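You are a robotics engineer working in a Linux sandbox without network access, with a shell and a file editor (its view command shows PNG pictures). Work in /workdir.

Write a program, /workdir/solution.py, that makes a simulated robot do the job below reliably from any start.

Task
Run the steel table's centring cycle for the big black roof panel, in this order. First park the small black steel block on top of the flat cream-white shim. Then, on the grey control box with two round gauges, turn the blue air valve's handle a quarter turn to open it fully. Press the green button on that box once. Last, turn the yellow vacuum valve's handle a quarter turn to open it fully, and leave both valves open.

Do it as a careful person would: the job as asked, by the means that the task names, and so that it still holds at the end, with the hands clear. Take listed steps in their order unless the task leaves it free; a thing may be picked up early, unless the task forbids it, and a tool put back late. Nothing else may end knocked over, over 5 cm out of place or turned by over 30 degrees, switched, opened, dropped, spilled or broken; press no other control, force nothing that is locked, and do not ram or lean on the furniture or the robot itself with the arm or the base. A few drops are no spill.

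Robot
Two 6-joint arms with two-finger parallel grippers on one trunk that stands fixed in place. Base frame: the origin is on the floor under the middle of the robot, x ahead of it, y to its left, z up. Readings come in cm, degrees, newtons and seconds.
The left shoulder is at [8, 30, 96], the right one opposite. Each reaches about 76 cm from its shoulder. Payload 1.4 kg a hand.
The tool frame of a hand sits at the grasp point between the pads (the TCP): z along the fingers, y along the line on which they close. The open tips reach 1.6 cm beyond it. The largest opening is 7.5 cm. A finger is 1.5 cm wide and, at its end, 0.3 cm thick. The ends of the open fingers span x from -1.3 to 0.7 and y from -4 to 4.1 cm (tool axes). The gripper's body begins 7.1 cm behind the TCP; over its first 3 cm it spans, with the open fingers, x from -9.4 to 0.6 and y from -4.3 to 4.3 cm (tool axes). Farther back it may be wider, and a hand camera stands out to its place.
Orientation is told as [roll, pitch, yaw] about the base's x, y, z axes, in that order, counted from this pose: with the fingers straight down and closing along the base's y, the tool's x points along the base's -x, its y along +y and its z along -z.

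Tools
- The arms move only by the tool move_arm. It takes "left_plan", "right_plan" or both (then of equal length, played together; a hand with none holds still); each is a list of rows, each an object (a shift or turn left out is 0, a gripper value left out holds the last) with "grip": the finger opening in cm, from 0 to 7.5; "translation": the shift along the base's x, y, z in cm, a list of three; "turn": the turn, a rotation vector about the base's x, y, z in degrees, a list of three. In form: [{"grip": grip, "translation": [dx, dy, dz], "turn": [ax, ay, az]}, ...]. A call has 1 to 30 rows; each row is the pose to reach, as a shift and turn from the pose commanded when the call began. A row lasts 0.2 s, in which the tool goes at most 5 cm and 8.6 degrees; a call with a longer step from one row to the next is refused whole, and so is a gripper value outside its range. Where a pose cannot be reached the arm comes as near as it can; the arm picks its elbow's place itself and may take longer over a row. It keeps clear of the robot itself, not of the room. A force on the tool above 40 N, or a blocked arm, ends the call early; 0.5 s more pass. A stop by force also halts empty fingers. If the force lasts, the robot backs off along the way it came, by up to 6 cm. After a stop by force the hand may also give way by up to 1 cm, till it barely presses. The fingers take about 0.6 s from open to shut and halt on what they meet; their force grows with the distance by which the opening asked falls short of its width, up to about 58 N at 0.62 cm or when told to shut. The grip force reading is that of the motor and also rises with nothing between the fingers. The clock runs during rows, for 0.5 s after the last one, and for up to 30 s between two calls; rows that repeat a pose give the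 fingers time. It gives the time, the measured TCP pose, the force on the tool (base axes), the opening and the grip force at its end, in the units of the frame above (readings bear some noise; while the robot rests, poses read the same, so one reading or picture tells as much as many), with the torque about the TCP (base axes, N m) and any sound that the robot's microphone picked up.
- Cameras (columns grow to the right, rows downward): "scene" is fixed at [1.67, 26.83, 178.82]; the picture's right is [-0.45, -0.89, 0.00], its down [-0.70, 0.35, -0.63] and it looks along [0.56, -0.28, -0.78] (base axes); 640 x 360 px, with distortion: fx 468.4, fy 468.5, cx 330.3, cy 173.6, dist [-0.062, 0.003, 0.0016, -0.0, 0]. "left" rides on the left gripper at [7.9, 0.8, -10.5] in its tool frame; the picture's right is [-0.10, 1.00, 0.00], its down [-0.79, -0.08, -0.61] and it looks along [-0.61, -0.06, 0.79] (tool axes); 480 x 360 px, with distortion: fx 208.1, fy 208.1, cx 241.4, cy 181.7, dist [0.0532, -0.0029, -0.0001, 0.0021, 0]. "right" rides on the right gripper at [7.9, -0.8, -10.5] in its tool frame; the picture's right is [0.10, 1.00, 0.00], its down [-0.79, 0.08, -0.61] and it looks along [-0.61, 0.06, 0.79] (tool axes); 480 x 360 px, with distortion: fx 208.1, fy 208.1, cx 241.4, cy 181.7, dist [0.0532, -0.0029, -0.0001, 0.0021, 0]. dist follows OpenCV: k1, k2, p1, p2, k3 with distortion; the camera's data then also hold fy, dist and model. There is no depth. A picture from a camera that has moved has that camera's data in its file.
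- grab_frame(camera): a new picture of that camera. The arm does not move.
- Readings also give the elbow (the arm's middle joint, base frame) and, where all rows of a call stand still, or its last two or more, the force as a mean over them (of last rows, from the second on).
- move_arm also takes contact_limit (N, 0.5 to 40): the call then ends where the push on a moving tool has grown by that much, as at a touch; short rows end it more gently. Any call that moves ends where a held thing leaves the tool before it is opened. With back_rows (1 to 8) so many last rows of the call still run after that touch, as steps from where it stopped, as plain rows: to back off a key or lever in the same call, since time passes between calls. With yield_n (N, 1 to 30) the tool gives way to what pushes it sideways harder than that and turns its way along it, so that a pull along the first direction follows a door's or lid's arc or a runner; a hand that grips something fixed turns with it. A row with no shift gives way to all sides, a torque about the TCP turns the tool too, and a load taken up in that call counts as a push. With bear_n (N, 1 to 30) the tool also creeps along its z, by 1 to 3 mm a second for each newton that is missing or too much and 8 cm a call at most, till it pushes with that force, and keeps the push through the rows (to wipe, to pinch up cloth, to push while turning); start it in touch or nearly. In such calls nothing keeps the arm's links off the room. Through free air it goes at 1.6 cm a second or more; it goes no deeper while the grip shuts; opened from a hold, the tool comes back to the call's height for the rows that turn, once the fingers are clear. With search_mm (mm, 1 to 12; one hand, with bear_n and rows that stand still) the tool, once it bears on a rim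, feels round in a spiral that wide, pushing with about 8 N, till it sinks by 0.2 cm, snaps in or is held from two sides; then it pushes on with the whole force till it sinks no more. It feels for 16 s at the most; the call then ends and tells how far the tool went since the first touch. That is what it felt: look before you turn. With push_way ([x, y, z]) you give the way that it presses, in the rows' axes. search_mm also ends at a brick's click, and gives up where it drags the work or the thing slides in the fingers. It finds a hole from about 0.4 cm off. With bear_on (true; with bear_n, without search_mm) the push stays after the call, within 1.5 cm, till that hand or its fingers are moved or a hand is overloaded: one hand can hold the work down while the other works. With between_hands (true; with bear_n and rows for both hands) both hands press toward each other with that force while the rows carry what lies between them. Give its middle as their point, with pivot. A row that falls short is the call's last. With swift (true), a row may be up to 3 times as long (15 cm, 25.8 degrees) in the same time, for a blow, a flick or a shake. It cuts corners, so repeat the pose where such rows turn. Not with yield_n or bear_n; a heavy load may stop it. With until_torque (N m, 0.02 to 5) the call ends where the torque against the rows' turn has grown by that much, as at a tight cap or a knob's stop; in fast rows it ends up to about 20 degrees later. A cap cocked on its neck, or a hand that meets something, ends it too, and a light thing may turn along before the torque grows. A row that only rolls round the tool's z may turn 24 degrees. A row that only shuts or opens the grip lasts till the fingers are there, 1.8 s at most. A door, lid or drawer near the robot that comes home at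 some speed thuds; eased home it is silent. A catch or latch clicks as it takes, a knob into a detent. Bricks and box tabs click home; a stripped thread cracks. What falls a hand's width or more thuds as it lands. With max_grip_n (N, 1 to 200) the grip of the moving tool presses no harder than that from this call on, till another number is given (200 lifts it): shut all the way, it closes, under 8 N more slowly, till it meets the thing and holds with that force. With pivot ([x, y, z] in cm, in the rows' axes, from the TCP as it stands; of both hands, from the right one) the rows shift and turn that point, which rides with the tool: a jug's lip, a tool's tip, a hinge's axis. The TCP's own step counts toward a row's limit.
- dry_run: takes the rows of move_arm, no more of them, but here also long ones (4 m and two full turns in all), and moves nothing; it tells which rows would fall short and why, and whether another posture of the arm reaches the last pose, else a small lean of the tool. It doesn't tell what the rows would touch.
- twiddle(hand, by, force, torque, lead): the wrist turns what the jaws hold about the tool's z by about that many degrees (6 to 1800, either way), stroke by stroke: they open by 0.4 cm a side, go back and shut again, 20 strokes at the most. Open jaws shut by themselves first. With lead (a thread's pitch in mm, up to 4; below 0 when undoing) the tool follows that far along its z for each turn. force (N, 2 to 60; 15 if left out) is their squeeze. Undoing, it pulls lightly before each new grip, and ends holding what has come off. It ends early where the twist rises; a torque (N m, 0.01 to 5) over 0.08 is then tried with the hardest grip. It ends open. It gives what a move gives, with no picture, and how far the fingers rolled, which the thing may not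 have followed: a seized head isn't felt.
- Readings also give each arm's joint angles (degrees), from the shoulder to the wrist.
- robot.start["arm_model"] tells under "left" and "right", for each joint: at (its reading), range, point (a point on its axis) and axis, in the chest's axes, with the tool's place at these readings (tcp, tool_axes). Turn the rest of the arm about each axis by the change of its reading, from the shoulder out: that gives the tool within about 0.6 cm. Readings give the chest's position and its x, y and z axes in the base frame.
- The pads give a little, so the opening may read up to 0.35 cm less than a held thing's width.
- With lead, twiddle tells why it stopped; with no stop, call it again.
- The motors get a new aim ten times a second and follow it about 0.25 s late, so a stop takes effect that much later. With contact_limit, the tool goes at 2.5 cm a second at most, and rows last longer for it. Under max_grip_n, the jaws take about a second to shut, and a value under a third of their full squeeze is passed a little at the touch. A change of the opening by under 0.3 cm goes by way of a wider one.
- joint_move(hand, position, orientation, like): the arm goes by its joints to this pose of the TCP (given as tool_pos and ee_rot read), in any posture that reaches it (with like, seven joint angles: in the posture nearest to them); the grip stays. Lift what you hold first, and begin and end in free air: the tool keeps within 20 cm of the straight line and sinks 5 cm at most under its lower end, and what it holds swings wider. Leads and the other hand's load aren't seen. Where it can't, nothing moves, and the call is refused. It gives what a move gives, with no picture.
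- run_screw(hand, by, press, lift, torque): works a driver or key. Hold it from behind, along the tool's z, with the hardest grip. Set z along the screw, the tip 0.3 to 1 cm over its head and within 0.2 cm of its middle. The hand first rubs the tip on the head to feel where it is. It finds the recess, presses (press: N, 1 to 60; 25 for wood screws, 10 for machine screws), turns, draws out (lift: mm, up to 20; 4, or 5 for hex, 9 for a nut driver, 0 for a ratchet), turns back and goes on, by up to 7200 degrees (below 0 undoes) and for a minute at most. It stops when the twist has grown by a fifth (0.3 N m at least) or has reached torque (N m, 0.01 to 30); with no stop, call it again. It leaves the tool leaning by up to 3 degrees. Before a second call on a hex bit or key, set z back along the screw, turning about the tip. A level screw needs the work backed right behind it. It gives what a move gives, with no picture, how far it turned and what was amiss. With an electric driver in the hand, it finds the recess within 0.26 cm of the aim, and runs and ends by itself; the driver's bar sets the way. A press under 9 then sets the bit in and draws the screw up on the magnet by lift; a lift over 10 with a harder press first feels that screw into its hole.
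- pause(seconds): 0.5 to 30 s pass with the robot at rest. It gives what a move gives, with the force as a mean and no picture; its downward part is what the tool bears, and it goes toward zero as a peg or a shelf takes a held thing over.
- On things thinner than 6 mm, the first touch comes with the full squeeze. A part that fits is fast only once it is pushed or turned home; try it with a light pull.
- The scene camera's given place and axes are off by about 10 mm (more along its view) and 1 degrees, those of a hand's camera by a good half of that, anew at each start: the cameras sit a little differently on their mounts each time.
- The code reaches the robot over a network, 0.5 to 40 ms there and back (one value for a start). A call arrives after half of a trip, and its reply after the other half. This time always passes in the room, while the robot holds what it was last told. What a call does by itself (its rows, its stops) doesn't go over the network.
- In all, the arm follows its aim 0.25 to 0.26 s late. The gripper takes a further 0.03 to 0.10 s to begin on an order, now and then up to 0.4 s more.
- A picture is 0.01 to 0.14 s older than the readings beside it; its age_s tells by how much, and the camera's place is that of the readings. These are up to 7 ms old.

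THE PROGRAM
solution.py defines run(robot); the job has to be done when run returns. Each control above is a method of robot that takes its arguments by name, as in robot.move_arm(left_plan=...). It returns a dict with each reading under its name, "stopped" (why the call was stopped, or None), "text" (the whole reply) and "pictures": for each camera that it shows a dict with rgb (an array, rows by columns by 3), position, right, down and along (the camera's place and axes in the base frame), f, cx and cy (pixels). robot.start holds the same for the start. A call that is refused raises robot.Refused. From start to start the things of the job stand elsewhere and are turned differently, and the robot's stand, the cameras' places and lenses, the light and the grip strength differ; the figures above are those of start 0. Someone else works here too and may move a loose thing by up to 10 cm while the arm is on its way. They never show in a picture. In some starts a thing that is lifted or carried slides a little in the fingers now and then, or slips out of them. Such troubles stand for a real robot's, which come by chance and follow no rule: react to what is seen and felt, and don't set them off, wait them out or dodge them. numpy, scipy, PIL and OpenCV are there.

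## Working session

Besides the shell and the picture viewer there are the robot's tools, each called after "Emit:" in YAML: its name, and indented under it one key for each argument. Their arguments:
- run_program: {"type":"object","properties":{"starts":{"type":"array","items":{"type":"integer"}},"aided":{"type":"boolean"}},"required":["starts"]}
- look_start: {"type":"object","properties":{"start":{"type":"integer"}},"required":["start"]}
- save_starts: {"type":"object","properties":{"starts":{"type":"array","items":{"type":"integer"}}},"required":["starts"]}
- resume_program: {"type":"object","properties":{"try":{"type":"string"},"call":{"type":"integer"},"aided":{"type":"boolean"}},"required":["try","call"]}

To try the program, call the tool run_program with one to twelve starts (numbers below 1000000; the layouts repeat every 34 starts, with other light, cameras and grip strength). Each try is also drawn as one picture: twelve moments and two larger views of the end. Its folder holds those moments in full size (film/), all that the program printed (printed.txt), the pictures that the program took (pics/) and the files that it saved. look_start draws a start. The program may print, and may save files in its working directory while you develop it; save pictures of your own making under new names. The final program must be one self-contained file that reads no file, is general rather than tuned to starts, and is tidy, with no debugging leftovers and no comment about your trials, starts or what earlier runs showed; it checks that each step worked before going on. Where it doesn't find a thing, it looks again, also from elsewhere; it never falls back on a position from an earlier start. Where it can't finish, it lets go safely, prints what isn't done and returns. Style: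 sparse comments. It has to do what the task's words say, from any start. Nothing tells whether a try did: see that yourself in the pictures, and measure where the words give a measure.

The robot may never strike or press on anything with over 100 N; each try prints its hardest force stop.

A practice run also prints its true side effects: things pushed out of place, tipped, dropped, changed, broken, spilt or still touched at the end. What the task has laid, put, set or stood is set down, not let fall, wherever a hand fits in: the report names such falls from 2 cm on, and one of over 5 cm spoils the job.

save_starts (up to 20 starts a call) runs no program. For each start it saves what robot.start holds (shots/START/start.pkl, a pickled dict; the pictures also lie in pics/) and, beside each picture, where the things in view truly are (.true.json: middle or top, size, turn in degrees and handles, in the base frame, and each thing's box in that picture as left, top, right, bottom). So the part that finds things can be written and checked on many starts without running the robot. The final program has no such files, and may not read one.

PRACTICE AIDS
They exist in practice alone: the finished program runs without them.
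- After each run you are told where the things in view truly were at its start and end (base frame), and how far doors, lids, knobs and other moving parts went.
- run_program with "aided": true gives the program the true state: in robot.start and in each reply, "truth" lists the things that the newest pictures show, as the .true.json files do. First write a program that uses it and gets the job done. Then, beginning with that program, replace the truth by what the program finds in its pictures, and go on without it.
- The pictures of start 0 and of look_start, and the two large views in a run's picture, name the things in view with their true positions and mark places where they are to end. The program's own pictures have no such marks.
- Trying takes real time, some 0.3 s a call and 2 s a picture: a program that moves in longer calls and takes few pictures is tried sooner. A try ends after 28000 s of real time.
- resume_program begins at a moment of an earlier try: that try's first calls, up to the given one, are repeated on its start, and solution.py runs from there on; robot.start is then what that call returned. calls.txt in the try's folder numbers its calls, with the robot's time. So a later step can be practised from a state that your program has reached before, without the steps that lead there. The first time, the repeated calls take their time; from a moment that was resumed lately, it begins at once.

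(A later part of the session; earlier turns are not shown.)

View /workdir/v/m137551.png

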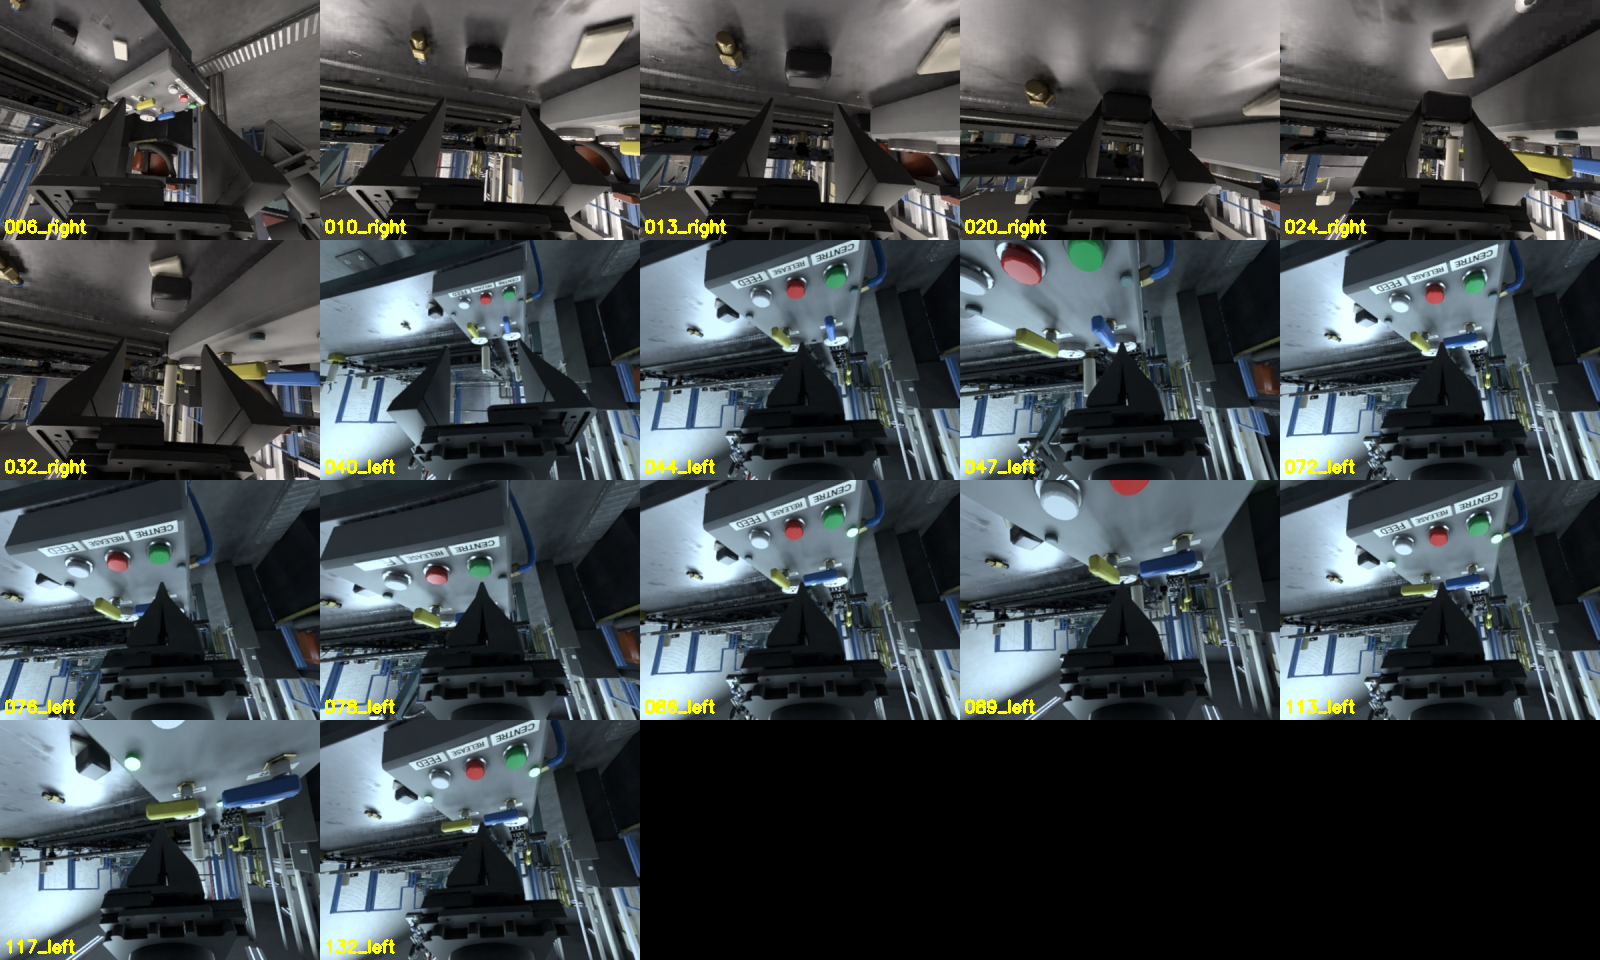

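View /workdir/v/m777012.png

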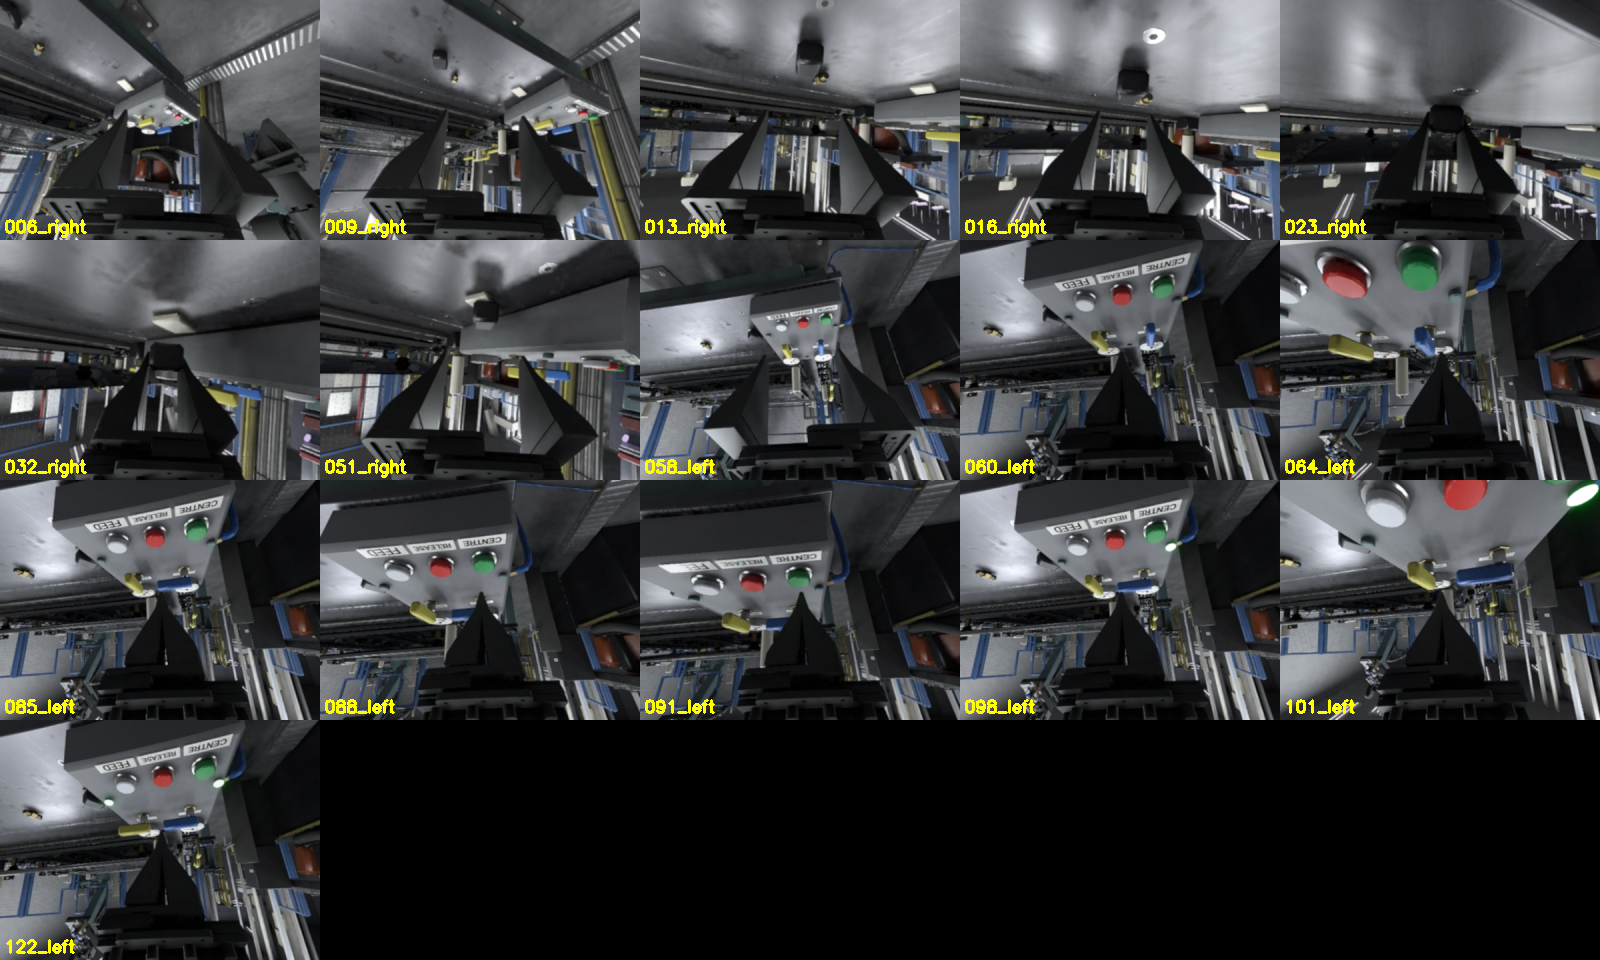

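Emit:
run_program:
  starts: [102028,170030,238031,306000,374001,442002,510003,578005,646012,714013,782026,850032]

```text
start 102028: the program ran to its end; ended at 180 s after 90 calls; force stops 0; side effects: none; picture: runs/046_start102028/film.png
truly, at the start (base frame, cm): setting block middle [35.2, -50.2, 91.2], turned -176.0 degrees; nylon shim middle [51.5, -38.5, 90.4], turned -160.0 degrees; air valve middle [65.2, -17.8, 98.7], turned to 0.0 degrees (shut 0.0, open 90.0); green centre button middle [59.8, -10.3, 96.9], slid to -0.0 (shut 0.0, open 0.4); vacuum valve middle [58.4, -24.5, 98.7], turned to 0.0 degrees (shut 0.0, open 90.0); brass air union middle [40.0, -47.7, 90.9], turned -45.0 degrees; centring pusher middle [40.6, -72.1, 94.3], slid to 0.0 (shut 0.0, open 4.5)
truly, at the end (base frame, cm): setting block middle [51.7, -38.4, 92.0], turned -160.0 degrees; nylon shim middle [51.7, -38.6, 90.4], turned -160.0 degrees; air valve middle [65.2, -20.4, 98.7], turned to 90.0 degrees (shut 0.0, open 90.0); green centre button middle [59.8, -10.3, 96.9], slid to -0.0 (shut 0.0, open 0.4); vacuum valve middle [58.4, -27.1, 98.7], turned to 90.0 degrees (shut 0.0, open 90.0); brass air union middle [40.0, -47.7, 90.9], turned -45.0 degrees; white feed button middle [52.7, -17.3, 96.9], slid to -0.0 (shut 0.0, open 0.4); red release button middle [56.2, -13.8, 96.9], slid to -0.0 (shut 0.0, open 0.4); gauge needle middle [71.3, -24.4, 98.0], turned to 247.5 degrees (shut 0.0, open 270.0)
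truly, parts that move: air valve turns from 0 (shut) to 90 (open) degrees: 0 at the start, 0 to 90 on the way, 90 at the end; green centre button slides from 0 (shut) to 4 (open) mm: -0 at the start, -0 to 4 on the way, -0 at the end; vacuum valve turns from 0 (shut) to 90 (open) degrees: 0 at the start, 0 to 90 on the way, 90 at the end; centring pusher slides from 0 (shut) to 45 (open) mm: 0 at the start, 0 to 0 on the way, 0 at the end; white feed button slides from 0 (shut) to 4 (open) mm: -0 at the start, -0 to -0 on the way, -0 at the end; red release button slides from 0 (shut) to 4 (open) mm: -0 at the start, -0 to -0 on the way, -0 at the end; gauge needle turns from 0 (shut) to 270 (open) degrees: 0 at the start, 0 to 247.5 on the way, 247.5 at the end; gauge needle turns from 0 (shut) to 270 (open) degrees: 0 at the start, 0 to 180 on the way, 180 at the end
Done: the block is on the shim, the green button was pressed and both valves are open.

start 170030: the program ran to its end; ended at 225 s after 112 calls; force stops 1, the hardest at 40 N; side effects: none; picture: runs/046_start170030/film.png
truly, at the start (base frame, cm): setting block middle [65.6, 0.1, 91.2], turned 176.0 degrees; nylon shim middle [57.5, 0.4, 90.4], turned -97.0 degrees; air valve middle [63.6, 23.5, 98.7], turned to 0.0 degrees (shut 0.0, open 90.0); green centre button middle [54.5, 25.0, 96.9], slid to -0.0 (shut 0.0, open 0.4); vacuum valve middle [63.6, 14.0, 98.7], turned to 0.0 degrees (shut 0.0, open 90.0); red release button middle [54.5, 20.0, 96.9], slid to -0.0 (shut 0.0, open 0.4); white feed button middle [54.5, 15.0, 96.9], slid to -0.0 (shut 0.0, open 0.4); brass air union middle [63.3, -8.0, 90.9], turned 0.0 degrees; gauge needle middle [72.4, 13.6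, 98.0], turned to 0.0 degrees (shut 0.0, open 270.0)
truly, at the end (base frame, cm): setting block middle [57.7, 0.2, 92.0], turned -120.0 degrees; nylon shim middle [57.5, 0.4, 90.4], turned -97.0 degrees; air valve middle [65.5, 21.6, 98.7], turned to 90.0 degrees (shut 0.0, open 90.0); green centre button middle [54.5, 25.0, 96.9], slid to -0.0 (shut 0.0, open 0.4); vacuum valve middle [65.5, 12.1, 98.7], turned to 90.0 degrees (shut 0.0, open 90.0); red release button middle [54.5, 20.0, 96.9], slid to -0.0 (shut 0.0, open 0.4); white feed button middle [54.5, 15.0, 96.9], slid to -0.0 (shut 0.0, open 0.4); brass air union middle [63.3, -8.0, 90.9], turned 0.0 degrees; gauge needle middle [72.7, 23.2, 98.0], turned to 247.5 degrees (shut 0.0, open 270.0)
truly, parts that move: air valve turns from 0 (shut) to 90 (open) degrees: 0 at the start, 0 to 90 on the way, 90 at the end; green centre button slides from 0 (shut) to 4 (open) mm: -0 at the start, -0 to 4 on the way, -0 at the end; vacuum valve turns from 0 (shut) to 90 (open) degrees: 0 at the start, 0 to 90 on the way, 90 at the end; red release button slides from 0 (shut) to 4 (open) mm: -0 at the start, -0 to -0 on the way, -0 at the end; white feed button slides from 0 (shut) to 4 (open) mm: -0 at the start, -0 to -0 on the way, -0 at the end; gauge needle turns from 0 (shut) to 270 (open) degrees: 0 at the start, 0 to 247.5 on the way, 247.5 at the end; centring pusher slides from 0 (shut) to 45 (open) mm: 0 at the start, 0 to 0 on the way, 0 at the end; gauge needle turns from 0 (shut) to 270 (open) degrees: 0 at the start, 0 to 180 on the way, 180 at the end
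Done: the block is on the shim, the green button was pressed and both valves are open.

start 238031: the program ran to its end; ended at 177 s after 94 calls; force stops 0; side effects: none; picture: runs/046_start238031/film.png
truly, at the start (base frame, cm): setting block middle [46.2, -39.1, 91.2], turned -133.0 degrees; nylon shim middle [52.9, -42.3, 90.4], turned -49.0 degrees; air valve middle [65.2, -17.8, 98.7], turned to 0.0 degrees (shut 0.0, open 90.0); green centre button middle [59.8, -10.3, 96.9], slid to -0.0 (shut 0.0, open 0.4); vacuum valve middle [58.4, -24.5, 98.7], turned to 0.0 degrees (shut 0.0, open 90.0); centring pusher middle [40.6, -72.1, 94.3], slid to 0.0 (shut 0.0, open 4.5); brass air union middle [57.2, -54.3, 90.9], turned -45.0 degrees
truly, at the end (base frame, cm): setting block middle [52.9, -42.5, 92.0], turned -68.0 degrees; nylon shim middle [53.0, -42.3, 90.4], turned -49.0 degrees; air valve middle [65.2, -20.4, 98.7], turned to 90.0 degrees (shut 0.0, open 90.0); green centre button middle [59.8, -10.3, 96.9], slid to -0.0 (shut 0.0, open 0.4); vacuum valve middle [58.4, -27.1, 98.7], turned to 90.0 degrees (shut 0.0, open 90.0); white feed button middle [52.7, -17.3, 96.9], slid to -0.0 (shut 0.0, open 0.4); red release button middle [56.2, -13.8, 96.9], slid to -0.0 (shut 0.0, open 0.4); brass air union middle [57.2, -54.3, 90.9], turned -45.0 degrees
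truly, parts that move: air valve turns from 0 (shut) to 90 (open) degrees: 0 at the start, 0 to 90 on the way, 90 at the end; green centre button slides from 0 (shut) to 4 (open) mm: -0 at the start, -0 to 4 on the way, -0 at the end; vacuum valve turns from 0 (shut) to 90 (open) degrees: 0 at the start, 0 to 90 on the way, 90 at the end; centring pusher slides from 0 (shut) to 45 (open) mm: 0 at the start, 0 to 0 on the way, 0 at the end; white feed button slides from 0 (shut) to 4 (open) mm: -0 at the start, -0 to -0 on the way, -0 at the end; red release button slides from 0 (shut) to 4 (open) mm: -0 at the start, -0 to -0 on the way, -0 at the end; gauge needle turns from 0 (shut) to 270 (open) degrees: 0 at the start, 0 to 247.5 on the way, 180 at the end; gauge needle turns from 0 (shut) to 270 (open) degrees: 0 at the start, 0 to 180 on the way, 180 at the end
Done: the block is on the shim, the green button was pressed and both valves are open.

start 306000: the program ran to its end; ended at 170 s after 89 calls; force stops 0; side effects: none; picture: runs/046_start306000/film.png
truly, at the start (base frame, cm): setting block middle [56.4, -26.9, 91.2], turned 161.0 degrees; nylon shim middle [49.6, -4.5, 90.4], turned 96.0 degrees; air valve middle [58.6, 23.5, 98.7], turned to 0.0 degrees (shut 0.0, open 90.0); green centre button middle [49.5, 25.0, 96.9], slid to -0.0 (shut 0.0, open 0.4); vacuum valve middle [58.6, 14.0, 98.7], turned to 0.0 degrees (shut 0.0, open 90.0); red release button middle [49.5, 20.0, 96.9], slid to -0.0 (shut 0.0, open 0.4); brass air union middle [62.0, -22.5, 90.9], turned 0.0 degrees; white feed button middle [49.5, 15.0, 96.9], slid to -0.0 (shut 0.0, open 0.4); gauge needle middle [67.4, 24.6, 98.0], turned to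 0.0 degrees (shut 0.0, open 270.0); centring pusher middle [79.7, -32.3, 94.3], slid to 0.0 (shut 0.0, open 4.5); gauge needle middle [67.4, 13.6, 98.0], turned to 0.0 degrees (shut 0.0, open 270.0)
truly, at the end (base frame, cm): setting block middle [49.4, -4.7, 92.0], turned -119.0 degrees; nylon shim middle [49.7, -4.4, 90.4], turned 96.0 degrees; air valve middle [60.5, 21.6, 98.7], turned to 90.0 degrees (shut 0.0, open 90.0); green centre button middle [49.5, 25.0, 96.9], slid to -0.0 (shut 0.0, open 0.4); vacuum valve middle [60.5, 12.1, 98.7], turned to 90.0 degrees (shut 0.0, open 90.0); red release button middle [49.5, 20.0, 96.9], slid to -0.0 (shut 0.0, open 0.4); white feed button middle [49.5, 15.0, 96.9], slid to -0.0 (shut 0.0, open 0.4); brass air union middle [62.0, -22.5, 90.9], turned 0.0 degrees; gauge needle middle [67.7, 23.2, 98.0], turned to 247.5 degrees (shut 0.0, open 270.0); gauge needle middle [68.6, 12.4, 98.0], turned to 180.0 degrees (shut 0.0, open 270.0)
truly, parts that move: air valve turns from 0 (shut) to 90 (open) degrees: 0 at the start, 0 to 90 on the way, 90 at the end; green centre button slides from 0 (shut) to 4 (open) mm: -0 at the start, -0 to 4 on the way, -0 at the end; vacuum valve turns from 0 (shut) to 90 (open) degrees: 0 at the start, 0 to 90 on the way, 90 at the end; red release button slides from 0 (shut) to 4 (open) mm: -0 at the start, -0 to -0 on the way, -0 at the end; white feed button slides from 0 (shut) to 4 (open) mm: -0 at the start, -0 to -0 on the way, -0 at the end; gauge needle turns from 0 (shut) to 270 (open) degrees: 0 at the start, 0 to 247.5 on the way, 247.5 at the end; centring pusher slides from 0 (shut) to 45 (open) mm: 0 at the start, 0 to 0 on the way, 0 at the end; gauge needle turns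 from 0 (shut) to 270 (open) degrees: 0 at the start, 0 to 180 on the way, 180 at the end
Done: the block is on the shim, the green button was pressed and both valves are open.

start 374001: the program ran to its end; ended at 171 s after 87 calls; force stops 0; side effects: none; picture: runs/046_start374001/film.png
truly, at the start (base frame, cm): setting block middle [57.3, -17.5, 91.2], turned 36.0 degrees; nylon shim middle [56.3, -4.3, 90.4], turned 40.0 degrees; air valve middle [58.6, 23.5, 98.7], turned to 0.0 degrees (shut 0.0, open 90.0); green centre button middle [49.5, 25.0, 96.9], slid to -0.0 (shut 0.0, open 0.4); vacuum valve middle [58.6, 14.0, 98.7], turned to 0.0 degrees (shut 0.0, open 90.0); red release button middle [49.5, 20.0, 96.9], slid to -0.0 (shut 0.0, open 0.4); white feed button middle [49.5, 15.0, 96.9], slid to -0.0 (shut 0.0, open 0.4); gauge needle middle [67.4, 24.6, 98.0], turned to 0.0 degrees (shut 0.0, open 270.0); centring pusher middle [79.7, -32.3, 94.3], slid to 0.0 (shut 0.0, open 4.5); gauge needle middle [67.4, 13.6, 98.0], turned to 0.0 degrees (shut 0.0, open 270.0); brass air union middle [74.7, -8.0, 90.9], turned 0.0 degrees
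truly, at the end (base frame, cm): setting block middle [56.5, -4.1, 92.0], turned 40.0 degrees; nylon shim middle [56.4, -4.3, 90.4], turned 40.0 degrees; air valve middle [60.5, 21.6, 98.7], turned to 90.0 degrees (shut 0.0, open 90.0); green centre button middle [49.5, 25.0, 96.9], slid to -0.0 (shut 0.0, open 0.4); vacuum valve middle [60.5, 12.1, 98.7], turned to 90.0 degrees (shut 0.0, open 90.0); red release button middle [49.5, 20.0, 96.9], slid to -0.0 (shut 0.0, open 0.4); white feed button middle [49.5, 15.0, 96.9], slid to -0.0 (shut 0.0, open 0.4); gauge needle middle [67.7, 23.2, 98.0], turned to 247.5 degrees (shut 0.0, open 270.0); gauge needle middle [68.6, 12.4, 98.0], turned to 180.0 degrees (shut 0.0, open 270.0)
truly, parts that move: air valve turns from 0 (shut) to 90 (open) degrees: 0 at the start, 0 to 90 on the way, 90 at the end; green centre button slides from 0 (shut) to 4 (open) mm: -0 at the start, -0 to 4 on the way, -0 at the end; vacuum valve turns from 0 (shut) to 90 (open) degrees: 0 at the start, 0 to 90 on the way, 90 at the end; red release button slides from 0 (shut) to 4 (open) mm: -0 at the start, -0 to -0 on the way, -0 at the end; white feed button slides from 0 (shut) to 4 (open) mm: -0 at the start, -0 to -0 on the way, -0 at the end; gauge needle turns from 0 (shut) to 270 (open) degrees: 0 at the start, 0 to 247.5 on the way, 247.5 at the end; centring pusher slides from 0 (shut) to 45 (open) mm: 0 at the start, 0 to 0 on the way, 0 at the end; gauge needle turns from 0 (shut) to 270 (open) degrees: 0 at the start, 0 to 180 on the way, 180 at the end
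Done: the block is on the shim, the green button was pressed and both valves are open.

start 442002: the program ran to its end; ended at 187 s after 95 calls; force stops 0; side effects: none; picture: runs/046_start442002/film.png
truly, at the start (base frame, cm): setting block middle [61.3, -3.9, 91.2], turned -164.0 degrees; nylon shim middle [54.0, -8.8, 90.4], turned 124.0 degrees; air valve middle [58.6, 23.5, 98.7], turned to 0.0 degrees (shut 0.0, open 90.0); green centre button middle [49.5, 25.0, 96.9], slid to -0.0 (shut 0.0, open 0.4); vacuum valve middle [58.6, 14.0, 98.7], turned to 0.0 degrees (shut 0.0, open 90.0); red release button middle [49.5, 20.0, 96.9], slid to -0.0 (shut 0.0, open 0.4); white feed button middle [49.5, 15.0, 96.9], slid to -0.0 (shut 0.0, open 0.4); brass air union middle [71.7, -8.0, 90.9], turned 0.0 degrees; centring pusher middle [79.7, -32.3, 94.3], slid to 0.0 (shut 0.0, open 4.5)
truly, at the end (base frame, cm): setting block middle [53.8, -8.7, 92.0], turned 169.0 degrees; nylon shim middle [54.1, -9.0, 90.4], turned 123.0 degrees; air valve middle [60.5, 21.6, 98.7], turned to 90.0 degrees (shut 0.0, open 90.0); green centre button middle [49.5, 25.0, 96.9], slid to -0.0 (shut 0.0, open 0.4); vacuum valve middle [60.5, 12.1, 98.7], turned to 90.0 degrees (shut 0.0, open 90.0); red release button middle [49.5, 20.0, 96.9], slid to -0.0 (shut 0.0, open 0.4); white feed button middle [49.5, 15.0, 96.9], slid to -0.0 (shut 0.0, open 0.4); gauge needle middle [67.7, 23.2, 98.0], turned to 247.5 degrees (shut 0.0, open 270.0)
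truly, parts that move: air valve turns from 0 (shut) to 90 (open) degrees: 0 at the start, 0 to 90 on the way, 90 at the end; green centre button slides from 0 (shut) to 4 (open) mm: -0 at the start, -0 to 4 on the way, -0 at the end; vacuum valve turns from 0 (shut) to 90 (open) degrees: 0 at the start, 0 to 90 on the way, 90 at the end; red release button slides from 0 (shut) to 4 (open) mm: -0 at the start, -0 to -0 on the way, -0 at the end; white feed button slides from 0 (shut) to 4 (open) mm: -0 at the start, -0 to -0 on the way, -0 at the end; centring pusher slides from 0 (shut) to 45 (open) mm: 0 at the start, 0 to 0 on the way, 0 at the end; gauge needle turns from 0 (shut) to 270 (open) degrees: 0 at the start, 0 to 247.5 on the way, 247.5 at the end; gauge needle turns from 0 (shut) to 270 (open) degrees: 0 at the start, 0 to 180 on the way, 180 at the end
Done: the block is on the shim, the green button was pressed and both valves are open.

start 510003: the program ran to its end; ended at 177 s after 90 calls; force stops 0; side effects: none; picture: runs/046_start510003/film.png
truly, at the start (base frame, cm): setting block middle [59.6, -20.0, 91.2], turned 79.0 degrees; nylon shim middle [47.8, -5.8, 90.4], turned 27.0 degrees; air valve middle [58.6, 23.5, 98.7], turned to 0.0 degrees (shut 0.0, open 90.0); green centre button middle [49.5, 25.0, 96.9], slid to -0.0 (shut 0.0, open 0.4); vacuum valve middle [58.6, 14.0, 98.7], turned to 0.0 degrees (shut 0.0, open 90.0); red release button middle [49.5, 20.0, 96.9], slid to -0.0 (shut 0.0, open 0.4); white feed button middle [49.5, 15.0, 96.9], slid to -0.0 (shut 0.0, open 0.4); brass air union middle [62.0, -14.8, 90.9], turned 0.0 degrees; centring pusher middle [79.7, -32.3, 94.3], slid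 to 0.0 (shut 0.0, open 4.5)
truly, at the end (base frame, cm): setting block middle [47.6, -5.9, 92.0], turned 151.0 degrees; nylon shim middle [47.9, -5.8, 90.4], turned 27.0 degrees; air valve middle [60.5, 21.6, 98.7], turned to 90.0 degrees (shut 0.0, open 90.0); green centre button middle [49.5, 25.0, 96.9], slid to -0.0 (shut 0.0, open 0.4); vacuum valve middle [60.5, 12.1, 98.7], turned to 90.0 degrees (shut 0.0, open 90.0); red release button middle [49.5, 20.0, 96.9], slid to -0.0 (shut 0.0, open 0.4); white feed button middle [49.5, 15.0, 96.9], slid to -0.0 (shut 0.0, open 0.4); brass air union middle [62.0, -14.8, 90.9], turned 0.0 degrees; gauge needle middle [67.7, 23.2, 98.0], turned to 247.5 degrees (shut 0.0, open 270.0)
truly, parts that move: air valve turns from 0 (shut) to 90 (open) degrees: 0 at the start, 0 to 90 on the way, 90 at the end; green centre button slides from 0 (shut) to 4 (open) mm: -0 at the start, -0 to 4 on the way, -0 at the end; vacuum valve turns from 0 (shut) to 90 (open) degrees: 0 at the start, 0 to 90 on the way, 90 at the end; red release button slides from 0 (shut) to 4 (open) mm: -0 at the start, -0 to -0 on the way, -0 at the end; white feed button slides from 0 (shut) to 4 (open) mm: -0 at the start, -0 to -0 on the way, -0 at the end; centring pusher slides from 0 (shut) to 45 (open) mm: 0 at the start, 0 to 0 on the way, 0 at the end; gauge needle turns from 0 (shut) to 270 (open) degrees: 0 at the start, 0 to 247.5 on the way, 247.5 at the end; gauge needle turns from 0 (shut) to 270 (open) degrees: 0 at the start, 0 to 180 on the way, 180 at the end
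Done: the block is on the shim, the green button was pressed and both valves are open.

start 578005: the program ran to its end; ended at 182 s after 93 calls; force stops 0; side effects: none; picture: runs/046_start578005/film.png
truly, at the start (base frame, cm): setting block middle [54.4, -20.5, 91.2], turned 124.0 degrees; nylon shim middle [64.8, -6.7, 90.4], turned -175.0 degrees; air valve middle [58.6, 23.5, 98.7], turned to 0.0 degrees (shut 0.0, open 90.0); green centre button middle [49.5, 25.0, 96.9], slid to -0.0 (shut 0.0, open 0.4); vacuum valve middle [58.6, 14.0, 98.7], turned to 0.0 degrees (shut 0.0, open 90.0); red release button middle [49.5, 20.0, 96.9], slid to -0.0 (shut 0.0, open 0.4); brass air union middle [62.0, -23.6, 90.9], turned 0.0 degrees; white feed button middle [49.5, 15.0, 96.9], slid to -0.0 (shut 0.0, open 0.4); centring pusher middle [79.7, -32.3, 94.3], slid to 0.0 (shut 0.0, open 4.5)
truly, at the end (base frame, cm): setting block middle [65.1, -6.5, 92.0], turned 119.0 degrees; nylon shim middle [65.0, -6.6, 90.4], turned -175.0 degrees; air valve middle [60.5, 21.6, 98.7], turned to 90.0 degrees (shut 0.0, open 90.0); green centre button middle [49.5, 25.0, 96.9], slid to -0.0 (shut 0.0, open 0.4); vacuum valve middle [60.5, 12.1, 98.7], turned to 90.0 degrees (shut 0.0, open 90.0); red release button middle [49.5, 20.0, 96.9], slid to -0.0 (shut 0.0, open 0.4); white feed button middle [49.5, 15.0, 96.9], slid to -0.0 (shut 0.0, open 0.4); brass air union middle [62.0, -23.6, 90.9], turned 0.0 degrees; gauge needle middle [67.7, 23.2, 98.0], turned to 247.5 degrees (shut 0.0, open 270.0)
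truly, parts that move: air valve turns from 0 (shut) to 90 (open) degrees: 0 at the start, 0 to 90 on the way, 90 at the end; green centre button slides from 0 (shut) to 4 (open) mm: -0 at the start, -0 to 4 on the way, -0 at the end; vacuum valve turns from 0 (shut) to 90 (open) degrees: 0 at the start, 0 to 90 on the way, 90 at the end; red release button slides from 0 (shut) to 4 (open) mm: -0 at the start, -0 to -0 on the way, -0 at the end; white feed button slides from 0 (shut) to 4 (open) mm: -0 at the start, -0 to -0 on the way, -0 at the end; centring pusher slides from 0 (shut) to 45 (open) mm: 0 at the start, 0 to 0 on the way, 0 at the end; gauge needle turns from 0 (shut) to 270 (open) degrees: 0 at the start, 0 to 180 on the way, 180 at the end; gauge needle turns from 0 (shut) to 270 (open) degrees: 0 at the start, 0 to 247.5 on the way, 247.5 at the end
Done: the block is on the shim, the green button was pressed and both valves are open.

start 646012: the program ran to its end; ended at 175 s after 94 calls; force stops 0; side effects: none; picture: runs/046_start646012/film.png
truly, at the start (base frame, cm): setting block middle [50.7, -15.6, 91.2], turned 161.0 degrees; nylon shim middle [55.9, 0.8, 90.4], turned -102.0 degrees; air valve middle [58.6, 23.5, 98.7], turned to 0.0 degrees (shut 0.0, open 90.0); green centre button middle [49.5, 25.0, 96.9], slid to -0.0 (shut 0.0, open 0.4); vacuum valve middle [58.6, 14.0, 98.7], turned to 0.0 degrees (shut 0.0, open 90.0); red release button middle [49.5, 20.0, 96.9], slid to -0.0 (shut 0.0, open 0.4); white feed button middle [49.5, 15.0, 96.9], slid to -0.0 (shut 0.0, open 0.4); brass air union middle [62.0, -11.2, 90.9], turned 0.0 degrees; centring pusher middle [79.7, -32.3, 94.3], slid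 to 0.0 (shut 0.0, open 4.5)
truly, at the end (base frame, cm): setting block middle [56.2, 1.0, 92.0], turned -121.0 degrees; nylon shim middle [56.0, 0.9, 90.4], turned -102.0 degrees; air valve middle [60.5, 21.6, 98.7], turned to 90.0 degrees (shut 0.0, open 90.0); green centre button middle [49.5, 25.0, 96.9], slid to -0.0 (shut 0.0, open 0.4); vacuum valve middle [60.5, 12.1, 98.7], turned to 90.0 degrees (shut 0.0, open 90.0); red release button middle [49.5, 20.0, 96.9], slid to -0.0 (shut 0.0, open 0.4); white feed button middle [49.5, 15.0, 96.9], slid to -0.0 (shut 0.0, open 0.4); gauge needle middle [67.7, 23.2, 98.0], turned to 247.5 degrees (shut 0.0, open 270.0); brass air union middle [62.0, -11.2, 90.9], turned 0.0 degrees
truly, parts that move: air valve turns from 0 (shut) to 90 (open) degrees: 0 at the start, 0 to 90 on the way, 90 at the end; green centre button slides from 0 (shut) to 4 (open) mm: -0 at the start, -0 to 4 on the way, -0 at the end; vacuum valve turns from 0 (shut) to 90 (open) degrees: 0 at the start, 0 to 90 on the way, 90 at the end; red release button slides from 0 (shut) to 4 (open) mm: -0 at the start, -0 to -0 on the way, -0 at the end; white feed button slides from 0 (shut) to 4 (open) mm: -0 at the start, -0 to -0 on the way, -0 at the end; centring pusher slides from 0 (shut) to 45 (open) mm: 0 at the start, 0 to 0 on the way, 0 at the end; gauge needle turns from 0 (shut) to 270 (open) degrees: 0 at the start, 0 to 247.5 on the way, 247.5 at the end; gauge needle turns from 0 (shut) to 270 (open) degrees: 0 at the start, 0 to 247.5 on the way, 247.5 at the end
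Done: the block is on the shim, the green button was pressed and both valves are open.

start 714013: the program ran to its end; ended at 176 s after 93 calls; force stops 0; side effects: none; picture: runs/046_start714013/film.png
truly, at the start (base frame, cm): setting block middle [66.5, -16.0, 91.2], turned 0.0 degrees; nylon shim middle [68.5, -6.6, 90.4], turned 145.0 degrees; air valve middle [63.6, 28.5, 98.7], turned to 0.0 degrees (shut 0.0, open 90.0); green centre button middle [54.5, 30.0, 96.9], slid to -0.0 (shut 0.0, open 0.4); vacuum valve middle [63.6, 19.0, 98.7], turned to 0.0 degrees (shut 0.0, open 90.0); white feed button middle [54.5, 20.0, 96.9], slid to -0.0 (shut 0.0, open 0.4); brass air union middle [67.0, -20.3, 90.9], turned 0.0 degrees
truly, at the end (base frame, cm): setting block middle [68.6, -6.3, 92.0], turned 16.0 degrees; nylon shim middle [68.8, -6.5, 90.4], turned 145.0 degrees; air valve middle [65.5, 26.6, 98.7], turned to 90.0 degrees (shut 0.0, open 90.0); green centre button middle [54.5, 30.0, 96.9], slid to -0.0 (shut 0.0, open 0.4); vacuum valve middle [65.5, 17.1, 98.7], turned to 90.0 degrees (shut 0.0, open 90.0); red release button middle [54.5, 25.0, 96.9], slid to -0.0 (shut 0.0, open 0.4); white feed button middle [54.5, 20.0, 96.9], slid to -0.0 (shut 0.0, open 0.4); brass air union middle [67.0, -20.3, 90.9], turned 0.0 degrees; gauge needle middle [72.7, 28.2, 98.0], turned to 247.5 degrees (shut 0.0, open 270.0)
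truly, parts that move: air valve turns from 0 (shut) to 90 (open) degrees: 0 at the start, 0 to 90 on the way, 90 at the end; green centre button slides from 0 (shut) to 4 (open) mm: -0 at the start, -0 to 4 on the way, -0 at the end; vacuum valve turns from 0 (shut) to 90 (open) degrees: 0 at the start, 0 to 90 on the way, 90 at the end; white feed button slides from 0 (shut) to 4 (open) mm: -0 at the start, -0 to -0 on the way, -0 at the end; red release button slides from 0 (shut) to 4 (open) mm: -0 at the start, -0 to -0 on the way, -0 at the end; centring pusher slides from 0 (shut) to 45 (open) mm: 0 at the start, 0 to 0 on the way, 0 at the end; gauge needle turns from 0 (shut) to 270 (open) degrees: 0 at the start, 0 to 247.5 on the way, 247.5 at the end; gauge needle turns from 0 (shut) to 270 (open) degrees: 0 at the start, 0 to 180 on the way, 180 at the end
Done: the block is on the shim, the green button was pressed and both valves are open.

start 782026: the program ran to its end; ended at 169 s after 86 calls; force stops 0; side effects: none; picture: runs/046_start782026/film.png
truly, at the start (base frame, cm): setting block middle [51.6, -23.1, 91.2], turned 41.0 degrees; nylon shim middle [48.4, -1.3, 90.4], turned 58.0 degrees; air valve middle [53.6, 28.5, 98.7], turned to 0.0 degrees (shut 0.0, open 90.0); green centre button middle [44.5, 30.0, 96.9], slid to -0.0 (shut 0.0, open 0.4); vacuum valve middle [53.6, 19.0, 98.7], turned to 0.0 degrees (shut 0.0, open 90.0); red release button middle [44.5, 25.0, 96.9], slid to -0.0 (shut 0.0, open 0.4); white feed button middle [44.5, 20.0, 96.9], slid to -0.0 (shut 0.0, open 0.4); brass air union middle [57.0, -17.3, 90.9], turned 0.0 degrees; gauge needle middle [62.4, 18.6, 98.0], turned to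 0.0 degrees (shut 0.0, open 270.0); centring pusher middle [74.7, -27.3, 94.3], slid to 0.0 (shut 0.0, open 4.5)
truly, at the end (base frame, cm): setting block middle [48.3, -1.1, 92.0], turned 59.0 degrees; nylon shim middle [48.5, -1.2, 90.4], turned 58.0 degrees; air valve middle [55.5, 26.6, 98.7], turned to 90.0 degrees (shut 0.0, open 90.0); green centre button middle [44.5, 30.0, 96.9], slid to -0.0 (shut 0.0, open 0.4); vacuum valve middle [55.5, 17.1, 98.7], turned to 90.0 degrees (shut 0.0, open 90.0); red release button middle [44.5, 25.0, 96.9], slid to -0.0 (shut 0.0, open 0.4); white feed button middle [44.5, 20.0, 96.9], slid to -0.0 (shut 0.0, open 0.4); gauge needle middle [62.7, 28.2, 98.0], turned to 247.5 degrees (shut 0.0, open 270.0); brass air union middle [57.0, -17.3, 90.9], turned 0.0 degrees; gauge needle middle [63.6, 17.4, 98.0], turned to 180.0 degrees (shut 0.0, open 270.0)
truly, parts that move: air valve turns from 0 (shut) to 90 (open) degrees: 0 at the start, 0 to 90 on the way, 90 at the end; green centre button slides from 0 (shut) to 4 (open) mm: -0 at the start, -0 to 4 on the way, -0 at the end; vacuum valve turns from 0 (shut) to 90 (open) degrees: 0 at the start, 0 to 90 on the way, 90 at the end; red release button slides from 0 (shut) to 4 (open) mm: -0 at the start, -0 to -0 on the way, -0 at the end; white feed button slides from 0 (shut) to 4 (open) mm: -0 at the start, -0 to -0 on the way, -0 at the end; gauge needle turns from 0 (shut) to 270 (open) degrees: 0 at the start, 0 to 0 on the way, 0 at the end; centring pusher slides from 0 (shut) to 45 (open) mm: 0 at the start, 0 to 0 on the way, 0 at the end; gauge needle turns from 0 (shut) to 270 (open) degrees: 0 at the start, 0 to 247.5 on the way, 247.5 at the end
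Done: the block is on the shim, the green button was pressed and both valves are open.

start 850032: the program ran to its end; ended at 187 s after 93 calls; force stops 0; side effects: none; picture: runs/046_start850032/film.png
truly, at the start (base frame, cm): setting block middle [49.3, -19.9, 91.2], turned -130.0 degrees; nylon shim middle [59.6, 4.4, 90.4], turned 175.0 degrees; air valve middle [58.6, 23.5, 98.7], turned to 0.0 degrees (shut 0.0, open 90.0); green centre button middle [49.5, 25.0, 96.9], slid to -0.0 (shut 0.0, open 0.4); vacuum valve middle [58.6, 14.0, 98.7], turned to 0.0 degrees (shut 0.0, open 90.0); red release button middle [49.5, 20.0, 96.9], slid to -0.0 (shut 0.0, open 0.4); white feed button middle [49.5, 15.0, 96.9], slid to -0.0 (shut 0.0, open 0.4); brass air union middle [62.0, -17.2, 90.9], turned 0.0 degrees; gauge needle middle [67.4, 24.6, 98.0], turned to 0.0 degrees (shut 0.0, open 270.0); centring pusher middle [79.7, -32.3, 94.3], slid to 0.0 (shut 0.0, open 4.5); gauge needle middle [67.4, 13.6, 98.0], turned to 0.0 degrees (shut 0.0, open 270.0)
truly, at the end (base frame, cm): setting block middle [59.1, 4.6, 92.0], turned -154.0 degrees; nylon shim middle [59.6, 4.4, 90.4], turned 175.0 degrees; air valve middle [60.5, 21.6, 98.7], turned to 90.0 degrees (shut 0.0, open 90.0); green centre button middle [49.5, 25.0, 96.9], slid to -0.0 (shut 0.0, open 0.4); vacuum valve middle [60.5, 12.1, 98.7], turned to 90.0 degrees (shut 0.0, open 90.0); red release button middle [49.5, 20.0, 96.9], slid to -0.0 (shut 0.0, open 0.4); white feed button middle [49.5, 15.0, 96.9], slid to -0.0 (shut 0.0, open 0.4); brass air union middle [62.0, -17.2, 90.9], turned 0.0 degrees; gauge needle middle [67.7, 23.2, 98.0], turned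 to 247.5 degrees (shut 0.0, open 270.0); gauge needle middle [68.6, 12.4, 98.0], turned to 180.0 degrees (shut 0.0, open 270.0)
truly, parts that move: air valve turns from 0 (shut) to 90 (open) degrees: 0 at the start, 0 to 90 on the way, 90 at the end; green centre button slides from 0 (shut) to 4 (open) mm: -0 at the start, -0 to 4 on the way, -0 at the end; vacuum valve turns from 0 (shut) to 90 (open) degrees: 0 at the start, 0 to 90 on the way, 90 at the end; red release button slides from 0 (shut) to 4 (open) mm: -0 at the start, -0 to -0 on the way, -0 at the end; white feed button slides from 0 (shut) to 4 (open) mm: -0 at the start, -0 to -0 on the way, -0 at the end; gauge needle turns from 0 (shut) to 270 (open) degrees: 0 at the start, 0 to 247.5 on the way, 247.5 at the end; centring pusher slides from 0 (shut) to 45 (open) mm: 0 at the start, 0 to 0 on the way, 0 at the end; gauge needle turns from 0 (shut) to 270 (open) degrees: 0 at the start, 0 to 180 on the way, 180 at the end
Done: the block is on the shim, the green button was pressed and both valves are open.
```

```bash
cd /workdir && s=170030; awk '{printf "%s:%s:%s ", $1,$2,substr($4,1,1)}' runs/046_start$s/calls.txt; echo; grep -v "^[0-9]* [0-9.]* s [a-z_]*$" runs/046_start$s/calls.txt | head; cat runs/046_start$s/printed.txt
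python3 - <<'E'
import glob,cv2,numpy as np
s=170030
fs=[f for f in sorted(glob.glob(f'/workdir/runs/046_start{s}/pics/*.png')) if '/000' not in f][:30]
ims=[cv2.putText(cv2.resize(cv2.imread(f),(280,210),interpolation=cv2.INTER_AREA),f.split('/')[-1][:-4],(4,202),0,.55,(0,255,255),2) for f in fs]
while len(ims)%6: ims.append(np.zeros_like(ims[0]))
cv2.imwrite(f'/workdir/v/m{s}.png',np.vstack([np.hstack(ims[i:i+6]) for i in range(0,len(ims),6)]))
E
```

```text
1:2.1:m 2:4.0:m 3:7.6:g 4:22.5:m 5:22.5:g 6:27.6:m 7:27.6:g 8:38.7:m 9:40.0:m 10:40.0:g 11:44.0:m 12:44.0:g 13:46.9:m 14:47.8:m 15:49.7:m 16:53.0:m 17:53.0:g 18:63.5:m 19:63.5:g 20:72.1:m 21:72.1:g 22:83.6:m 23:84.9:m 24:84.9:g 25:87.0:m 26:87.0:g 27:89.8:m 28:93.6:m 29:94.7:m 30:96.2:m 31:97.7:m 32:97.7:g 33:100.5:m 34:101.6:m 35:102.7:m 36:103.4:m 37:104.1:m 38:108.0:m 39:109.2:m 40:110.1:m 41:110.1:g 42:113.0:m 43:114.9:m 44:117.6:m 45:119.0:m 46:120.7:m 47:122.0:m 48:122.0:g 49:128.7:m 50:132.1:m 51:132.1:g 52:140.7:m 53:140.7:g 54:144.7:m 55:144.7:g 56:148.1:m 57:149.2:m 58:149.2:g 59:152.8:m 60:154.1:m 61:155.1:m 62:156.0:m 63:156.9:m 64:157.8:m 65:158.7:m 66:159.6:m 67:160.7:m 68:162.1:m 69:163.6:m 70:165.1:m 71:166.0:m 72:166.9:m 73:168.6:m 74:170.1:m 75:171.2:m 76:172.8:m 77:172.8:g 78:175.0:m 79:176.5:m 80:176.5:g 81:179.1:m 82:179.1:g 83:183.3:m 84:185.2:m 85:189.7:p 86:190.9:m 87:192.2:m 88:192.2:g 89:195.3:m 90:196.4:m 91:196.4:g 92:198.9:m 93:200.9:m 94:202.2:m 95:203.1:m 96:204.0:m 97:204.9:m 98:205.8:m 99:206.7:m 100:207.8:m 101:209.4:m 102:210.9:m 103:212.4:m 104:213.5:m 105:214.6:m 106:215.5:m 107:217.4:m 108:219.1:m 109:220.2:m 110:221.7:m 111:221.7:g 112:224.7:m 
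Done: the block is on the shim, the green button was pressed and both valves are open.
```

View /workdir/v/m170030.png

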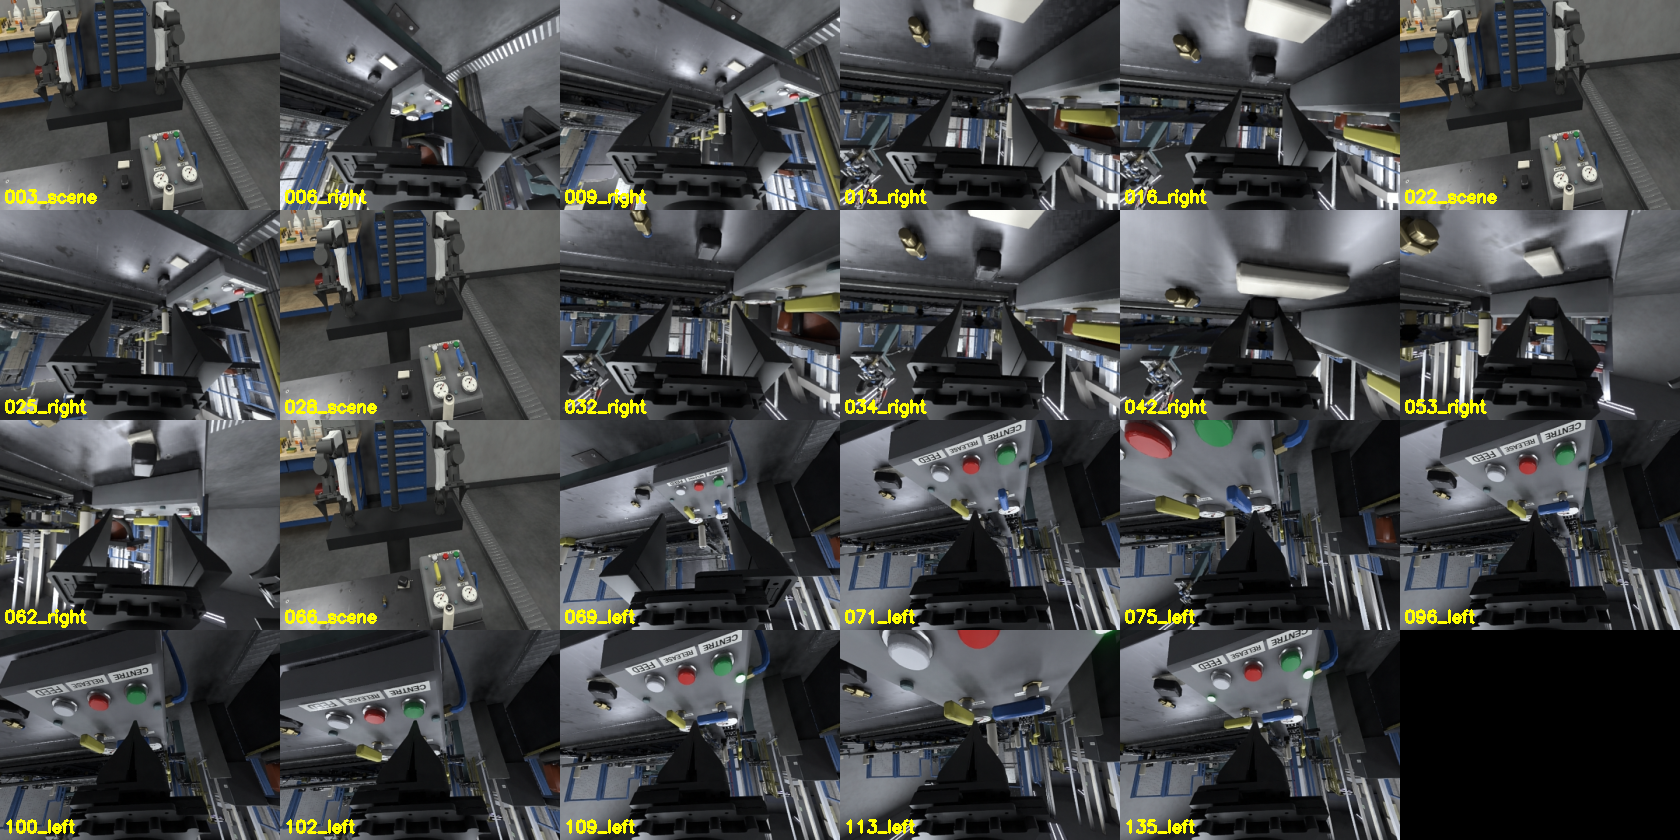

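```bash
cd /workdir && cat > solution.py <<'E'
def run(robot):
    s=robot.start
    print({k:v for k,v in s.items() if k.startswith('right') or k in('stopped','heard')});print(s['text'][:420])
    robot.grab_frame(camera='right');robot.grab_frame(camera='scene')
E
echo ok
```

```text
ok
```

Emit:
resume_program:
  try: "046_start170030"
  call: 13

```text
start 170030: the program ran to its end; ended at 47 s after 2 calls; force stops 0; side effects: none; picture: runs/047_start170030/film.png
truly, at the start (base frame, cm): setting block middle [65.6, 0.1, 91.2], turned 176.0 degrees; nylon shim middle [57.5, 0.4, 90.4], turned -97.0 degrees; air valve middle [63.6, 23.5, 98.7], turned to 0.0 degrees (shut 0.0, open 90.0); green centre button middle [54.5, 25.0, 96.9], slid to -0.0 (shut 0.0, open 0.4); vacuum valve middle [63.6, 14.0, 98.7], turned to 0.0 degrees (shut 0.0, open 90.0); red release button middle [54.5, 20.0, 96.9], slid to -0.0 (shut 0.0, open 0.4); white feed button middle [54.5, 15.0, 96.9], slid to -0.0 (shut 0.0, open 0.4); brass air union middle [63.3, -8.0, 90.9], turned 0.0 degrees; gauge needle middle [72.4, 13.6, 98.0], turned to 0.0 degrees (shut 0.0, open 270.0)
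truly, at the end (base frame, cm): setting block middle [65.6, 0.1, 91.2], turned 176.0 degrees; nylon shim middle [57.5, 0.4, 90.4], turned -97.0 degrees; air valve middle [63.6, 23.5, 98.7], turned to 0.0 degrees (shut 0.0, open 90.0); green centre button middle [54.5, 25.0, 96.9], slid to -0.0 (shut 0.0, open 0.4); vacuum valve middle [63.6, 14.0, 98.7], turned to 0.0 degrees (shut 0.0, open 90.0); brass air union middle [63.3, -8.0, 90.9], turned 0.0 degrees; gauge needle middle [72.4, 13.6, 98.0], turned to 0.0 degrees (shut 0.0, open 270.0); white feed button middle [54.5, 15.0, 96.9], slid to -0.0 (shut 0.0, open 0.4); red release button middle [54.5, 20.0, 96.9], slid to -0.0 (shut 0.0, open 0.4); centring pusher middle [84.7, -32.3, 94.3], slid to 0.0 (shut 0.0, open 4.5)
truly, parts that move: air valve turns from 0 (shut) to 90 (open) degrees: 0 at the start, 0 to 0 on the way, 0 at the end; green centre button slides from 0 (shut) to 4 (open) mm: -0 at the start, -0 to -0 on the way, -0 at the end; vacuum valve turns from 0 (shut) to 90 (open) degrees: 0 at the start, 0 to 0 on the way, 0 at the end; red release button slides from 0 (shut) to 4 (open) mm: -0 at the start, -0 to -0 on the way, -0 at the end; white feed button slides from 0 (shut) to 4 (open) mm: -0 at the start, -0 to -0 on the way, -0 at the end; gauge needle turns from 0 (shut) to 270 (open) degrees: 0 at the start, 0 to 0 on the way, 0 at the end; centring pusher slides from 0 (shut) to 45 (open) mm: 0 at the start, 0 to 0 on the way, 0 at the end
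{'stopped': None, 'right_tool_pos': [65.46, 1.87, 96.38], 'right_ee_rot': [7.5, -58.0, -3.2], 'right_force': [-8.2, -4.5, 2.9], 'right_torque': [-0.04, 0.23, 0.23], 'right_opening': 5.19, 'right_finger_force': 0.1, 'right_joint angles': [32.5, 65.0, 0.0, 25.3, 34.4, 112.7, 19.6], 'right_elbow': [28.12, -16.19, 106.96], "right joints allow a turn about the tool's z of": [100.0, 0.0]}
clock: 46.9
left_tool_pos: [32.29, 29.96, 104.72]
left_ee_rot: [0.2, -24.9, -0.4]
left_force: [0.6, 0.8, -0.8]
left_torque: [-0.01, -0.03, -0.05]
left_opening: 7.5
left_finger_force: 0.1
left_joint angles: [0.2, -13.5, 0.0, 101.8, 66.8, 90.1, -0.2]
left_elbow: [1.84, 30.0, 121.4]
right_tool_pos: [65.46, 1.87, 96.38]
right_ee_rot: [7.5, -58.0, -3.2]
right_force: [-8.2, -4.5, 2.9]
right_torque: [-0.04, 0.23, 0.23]
righ
```

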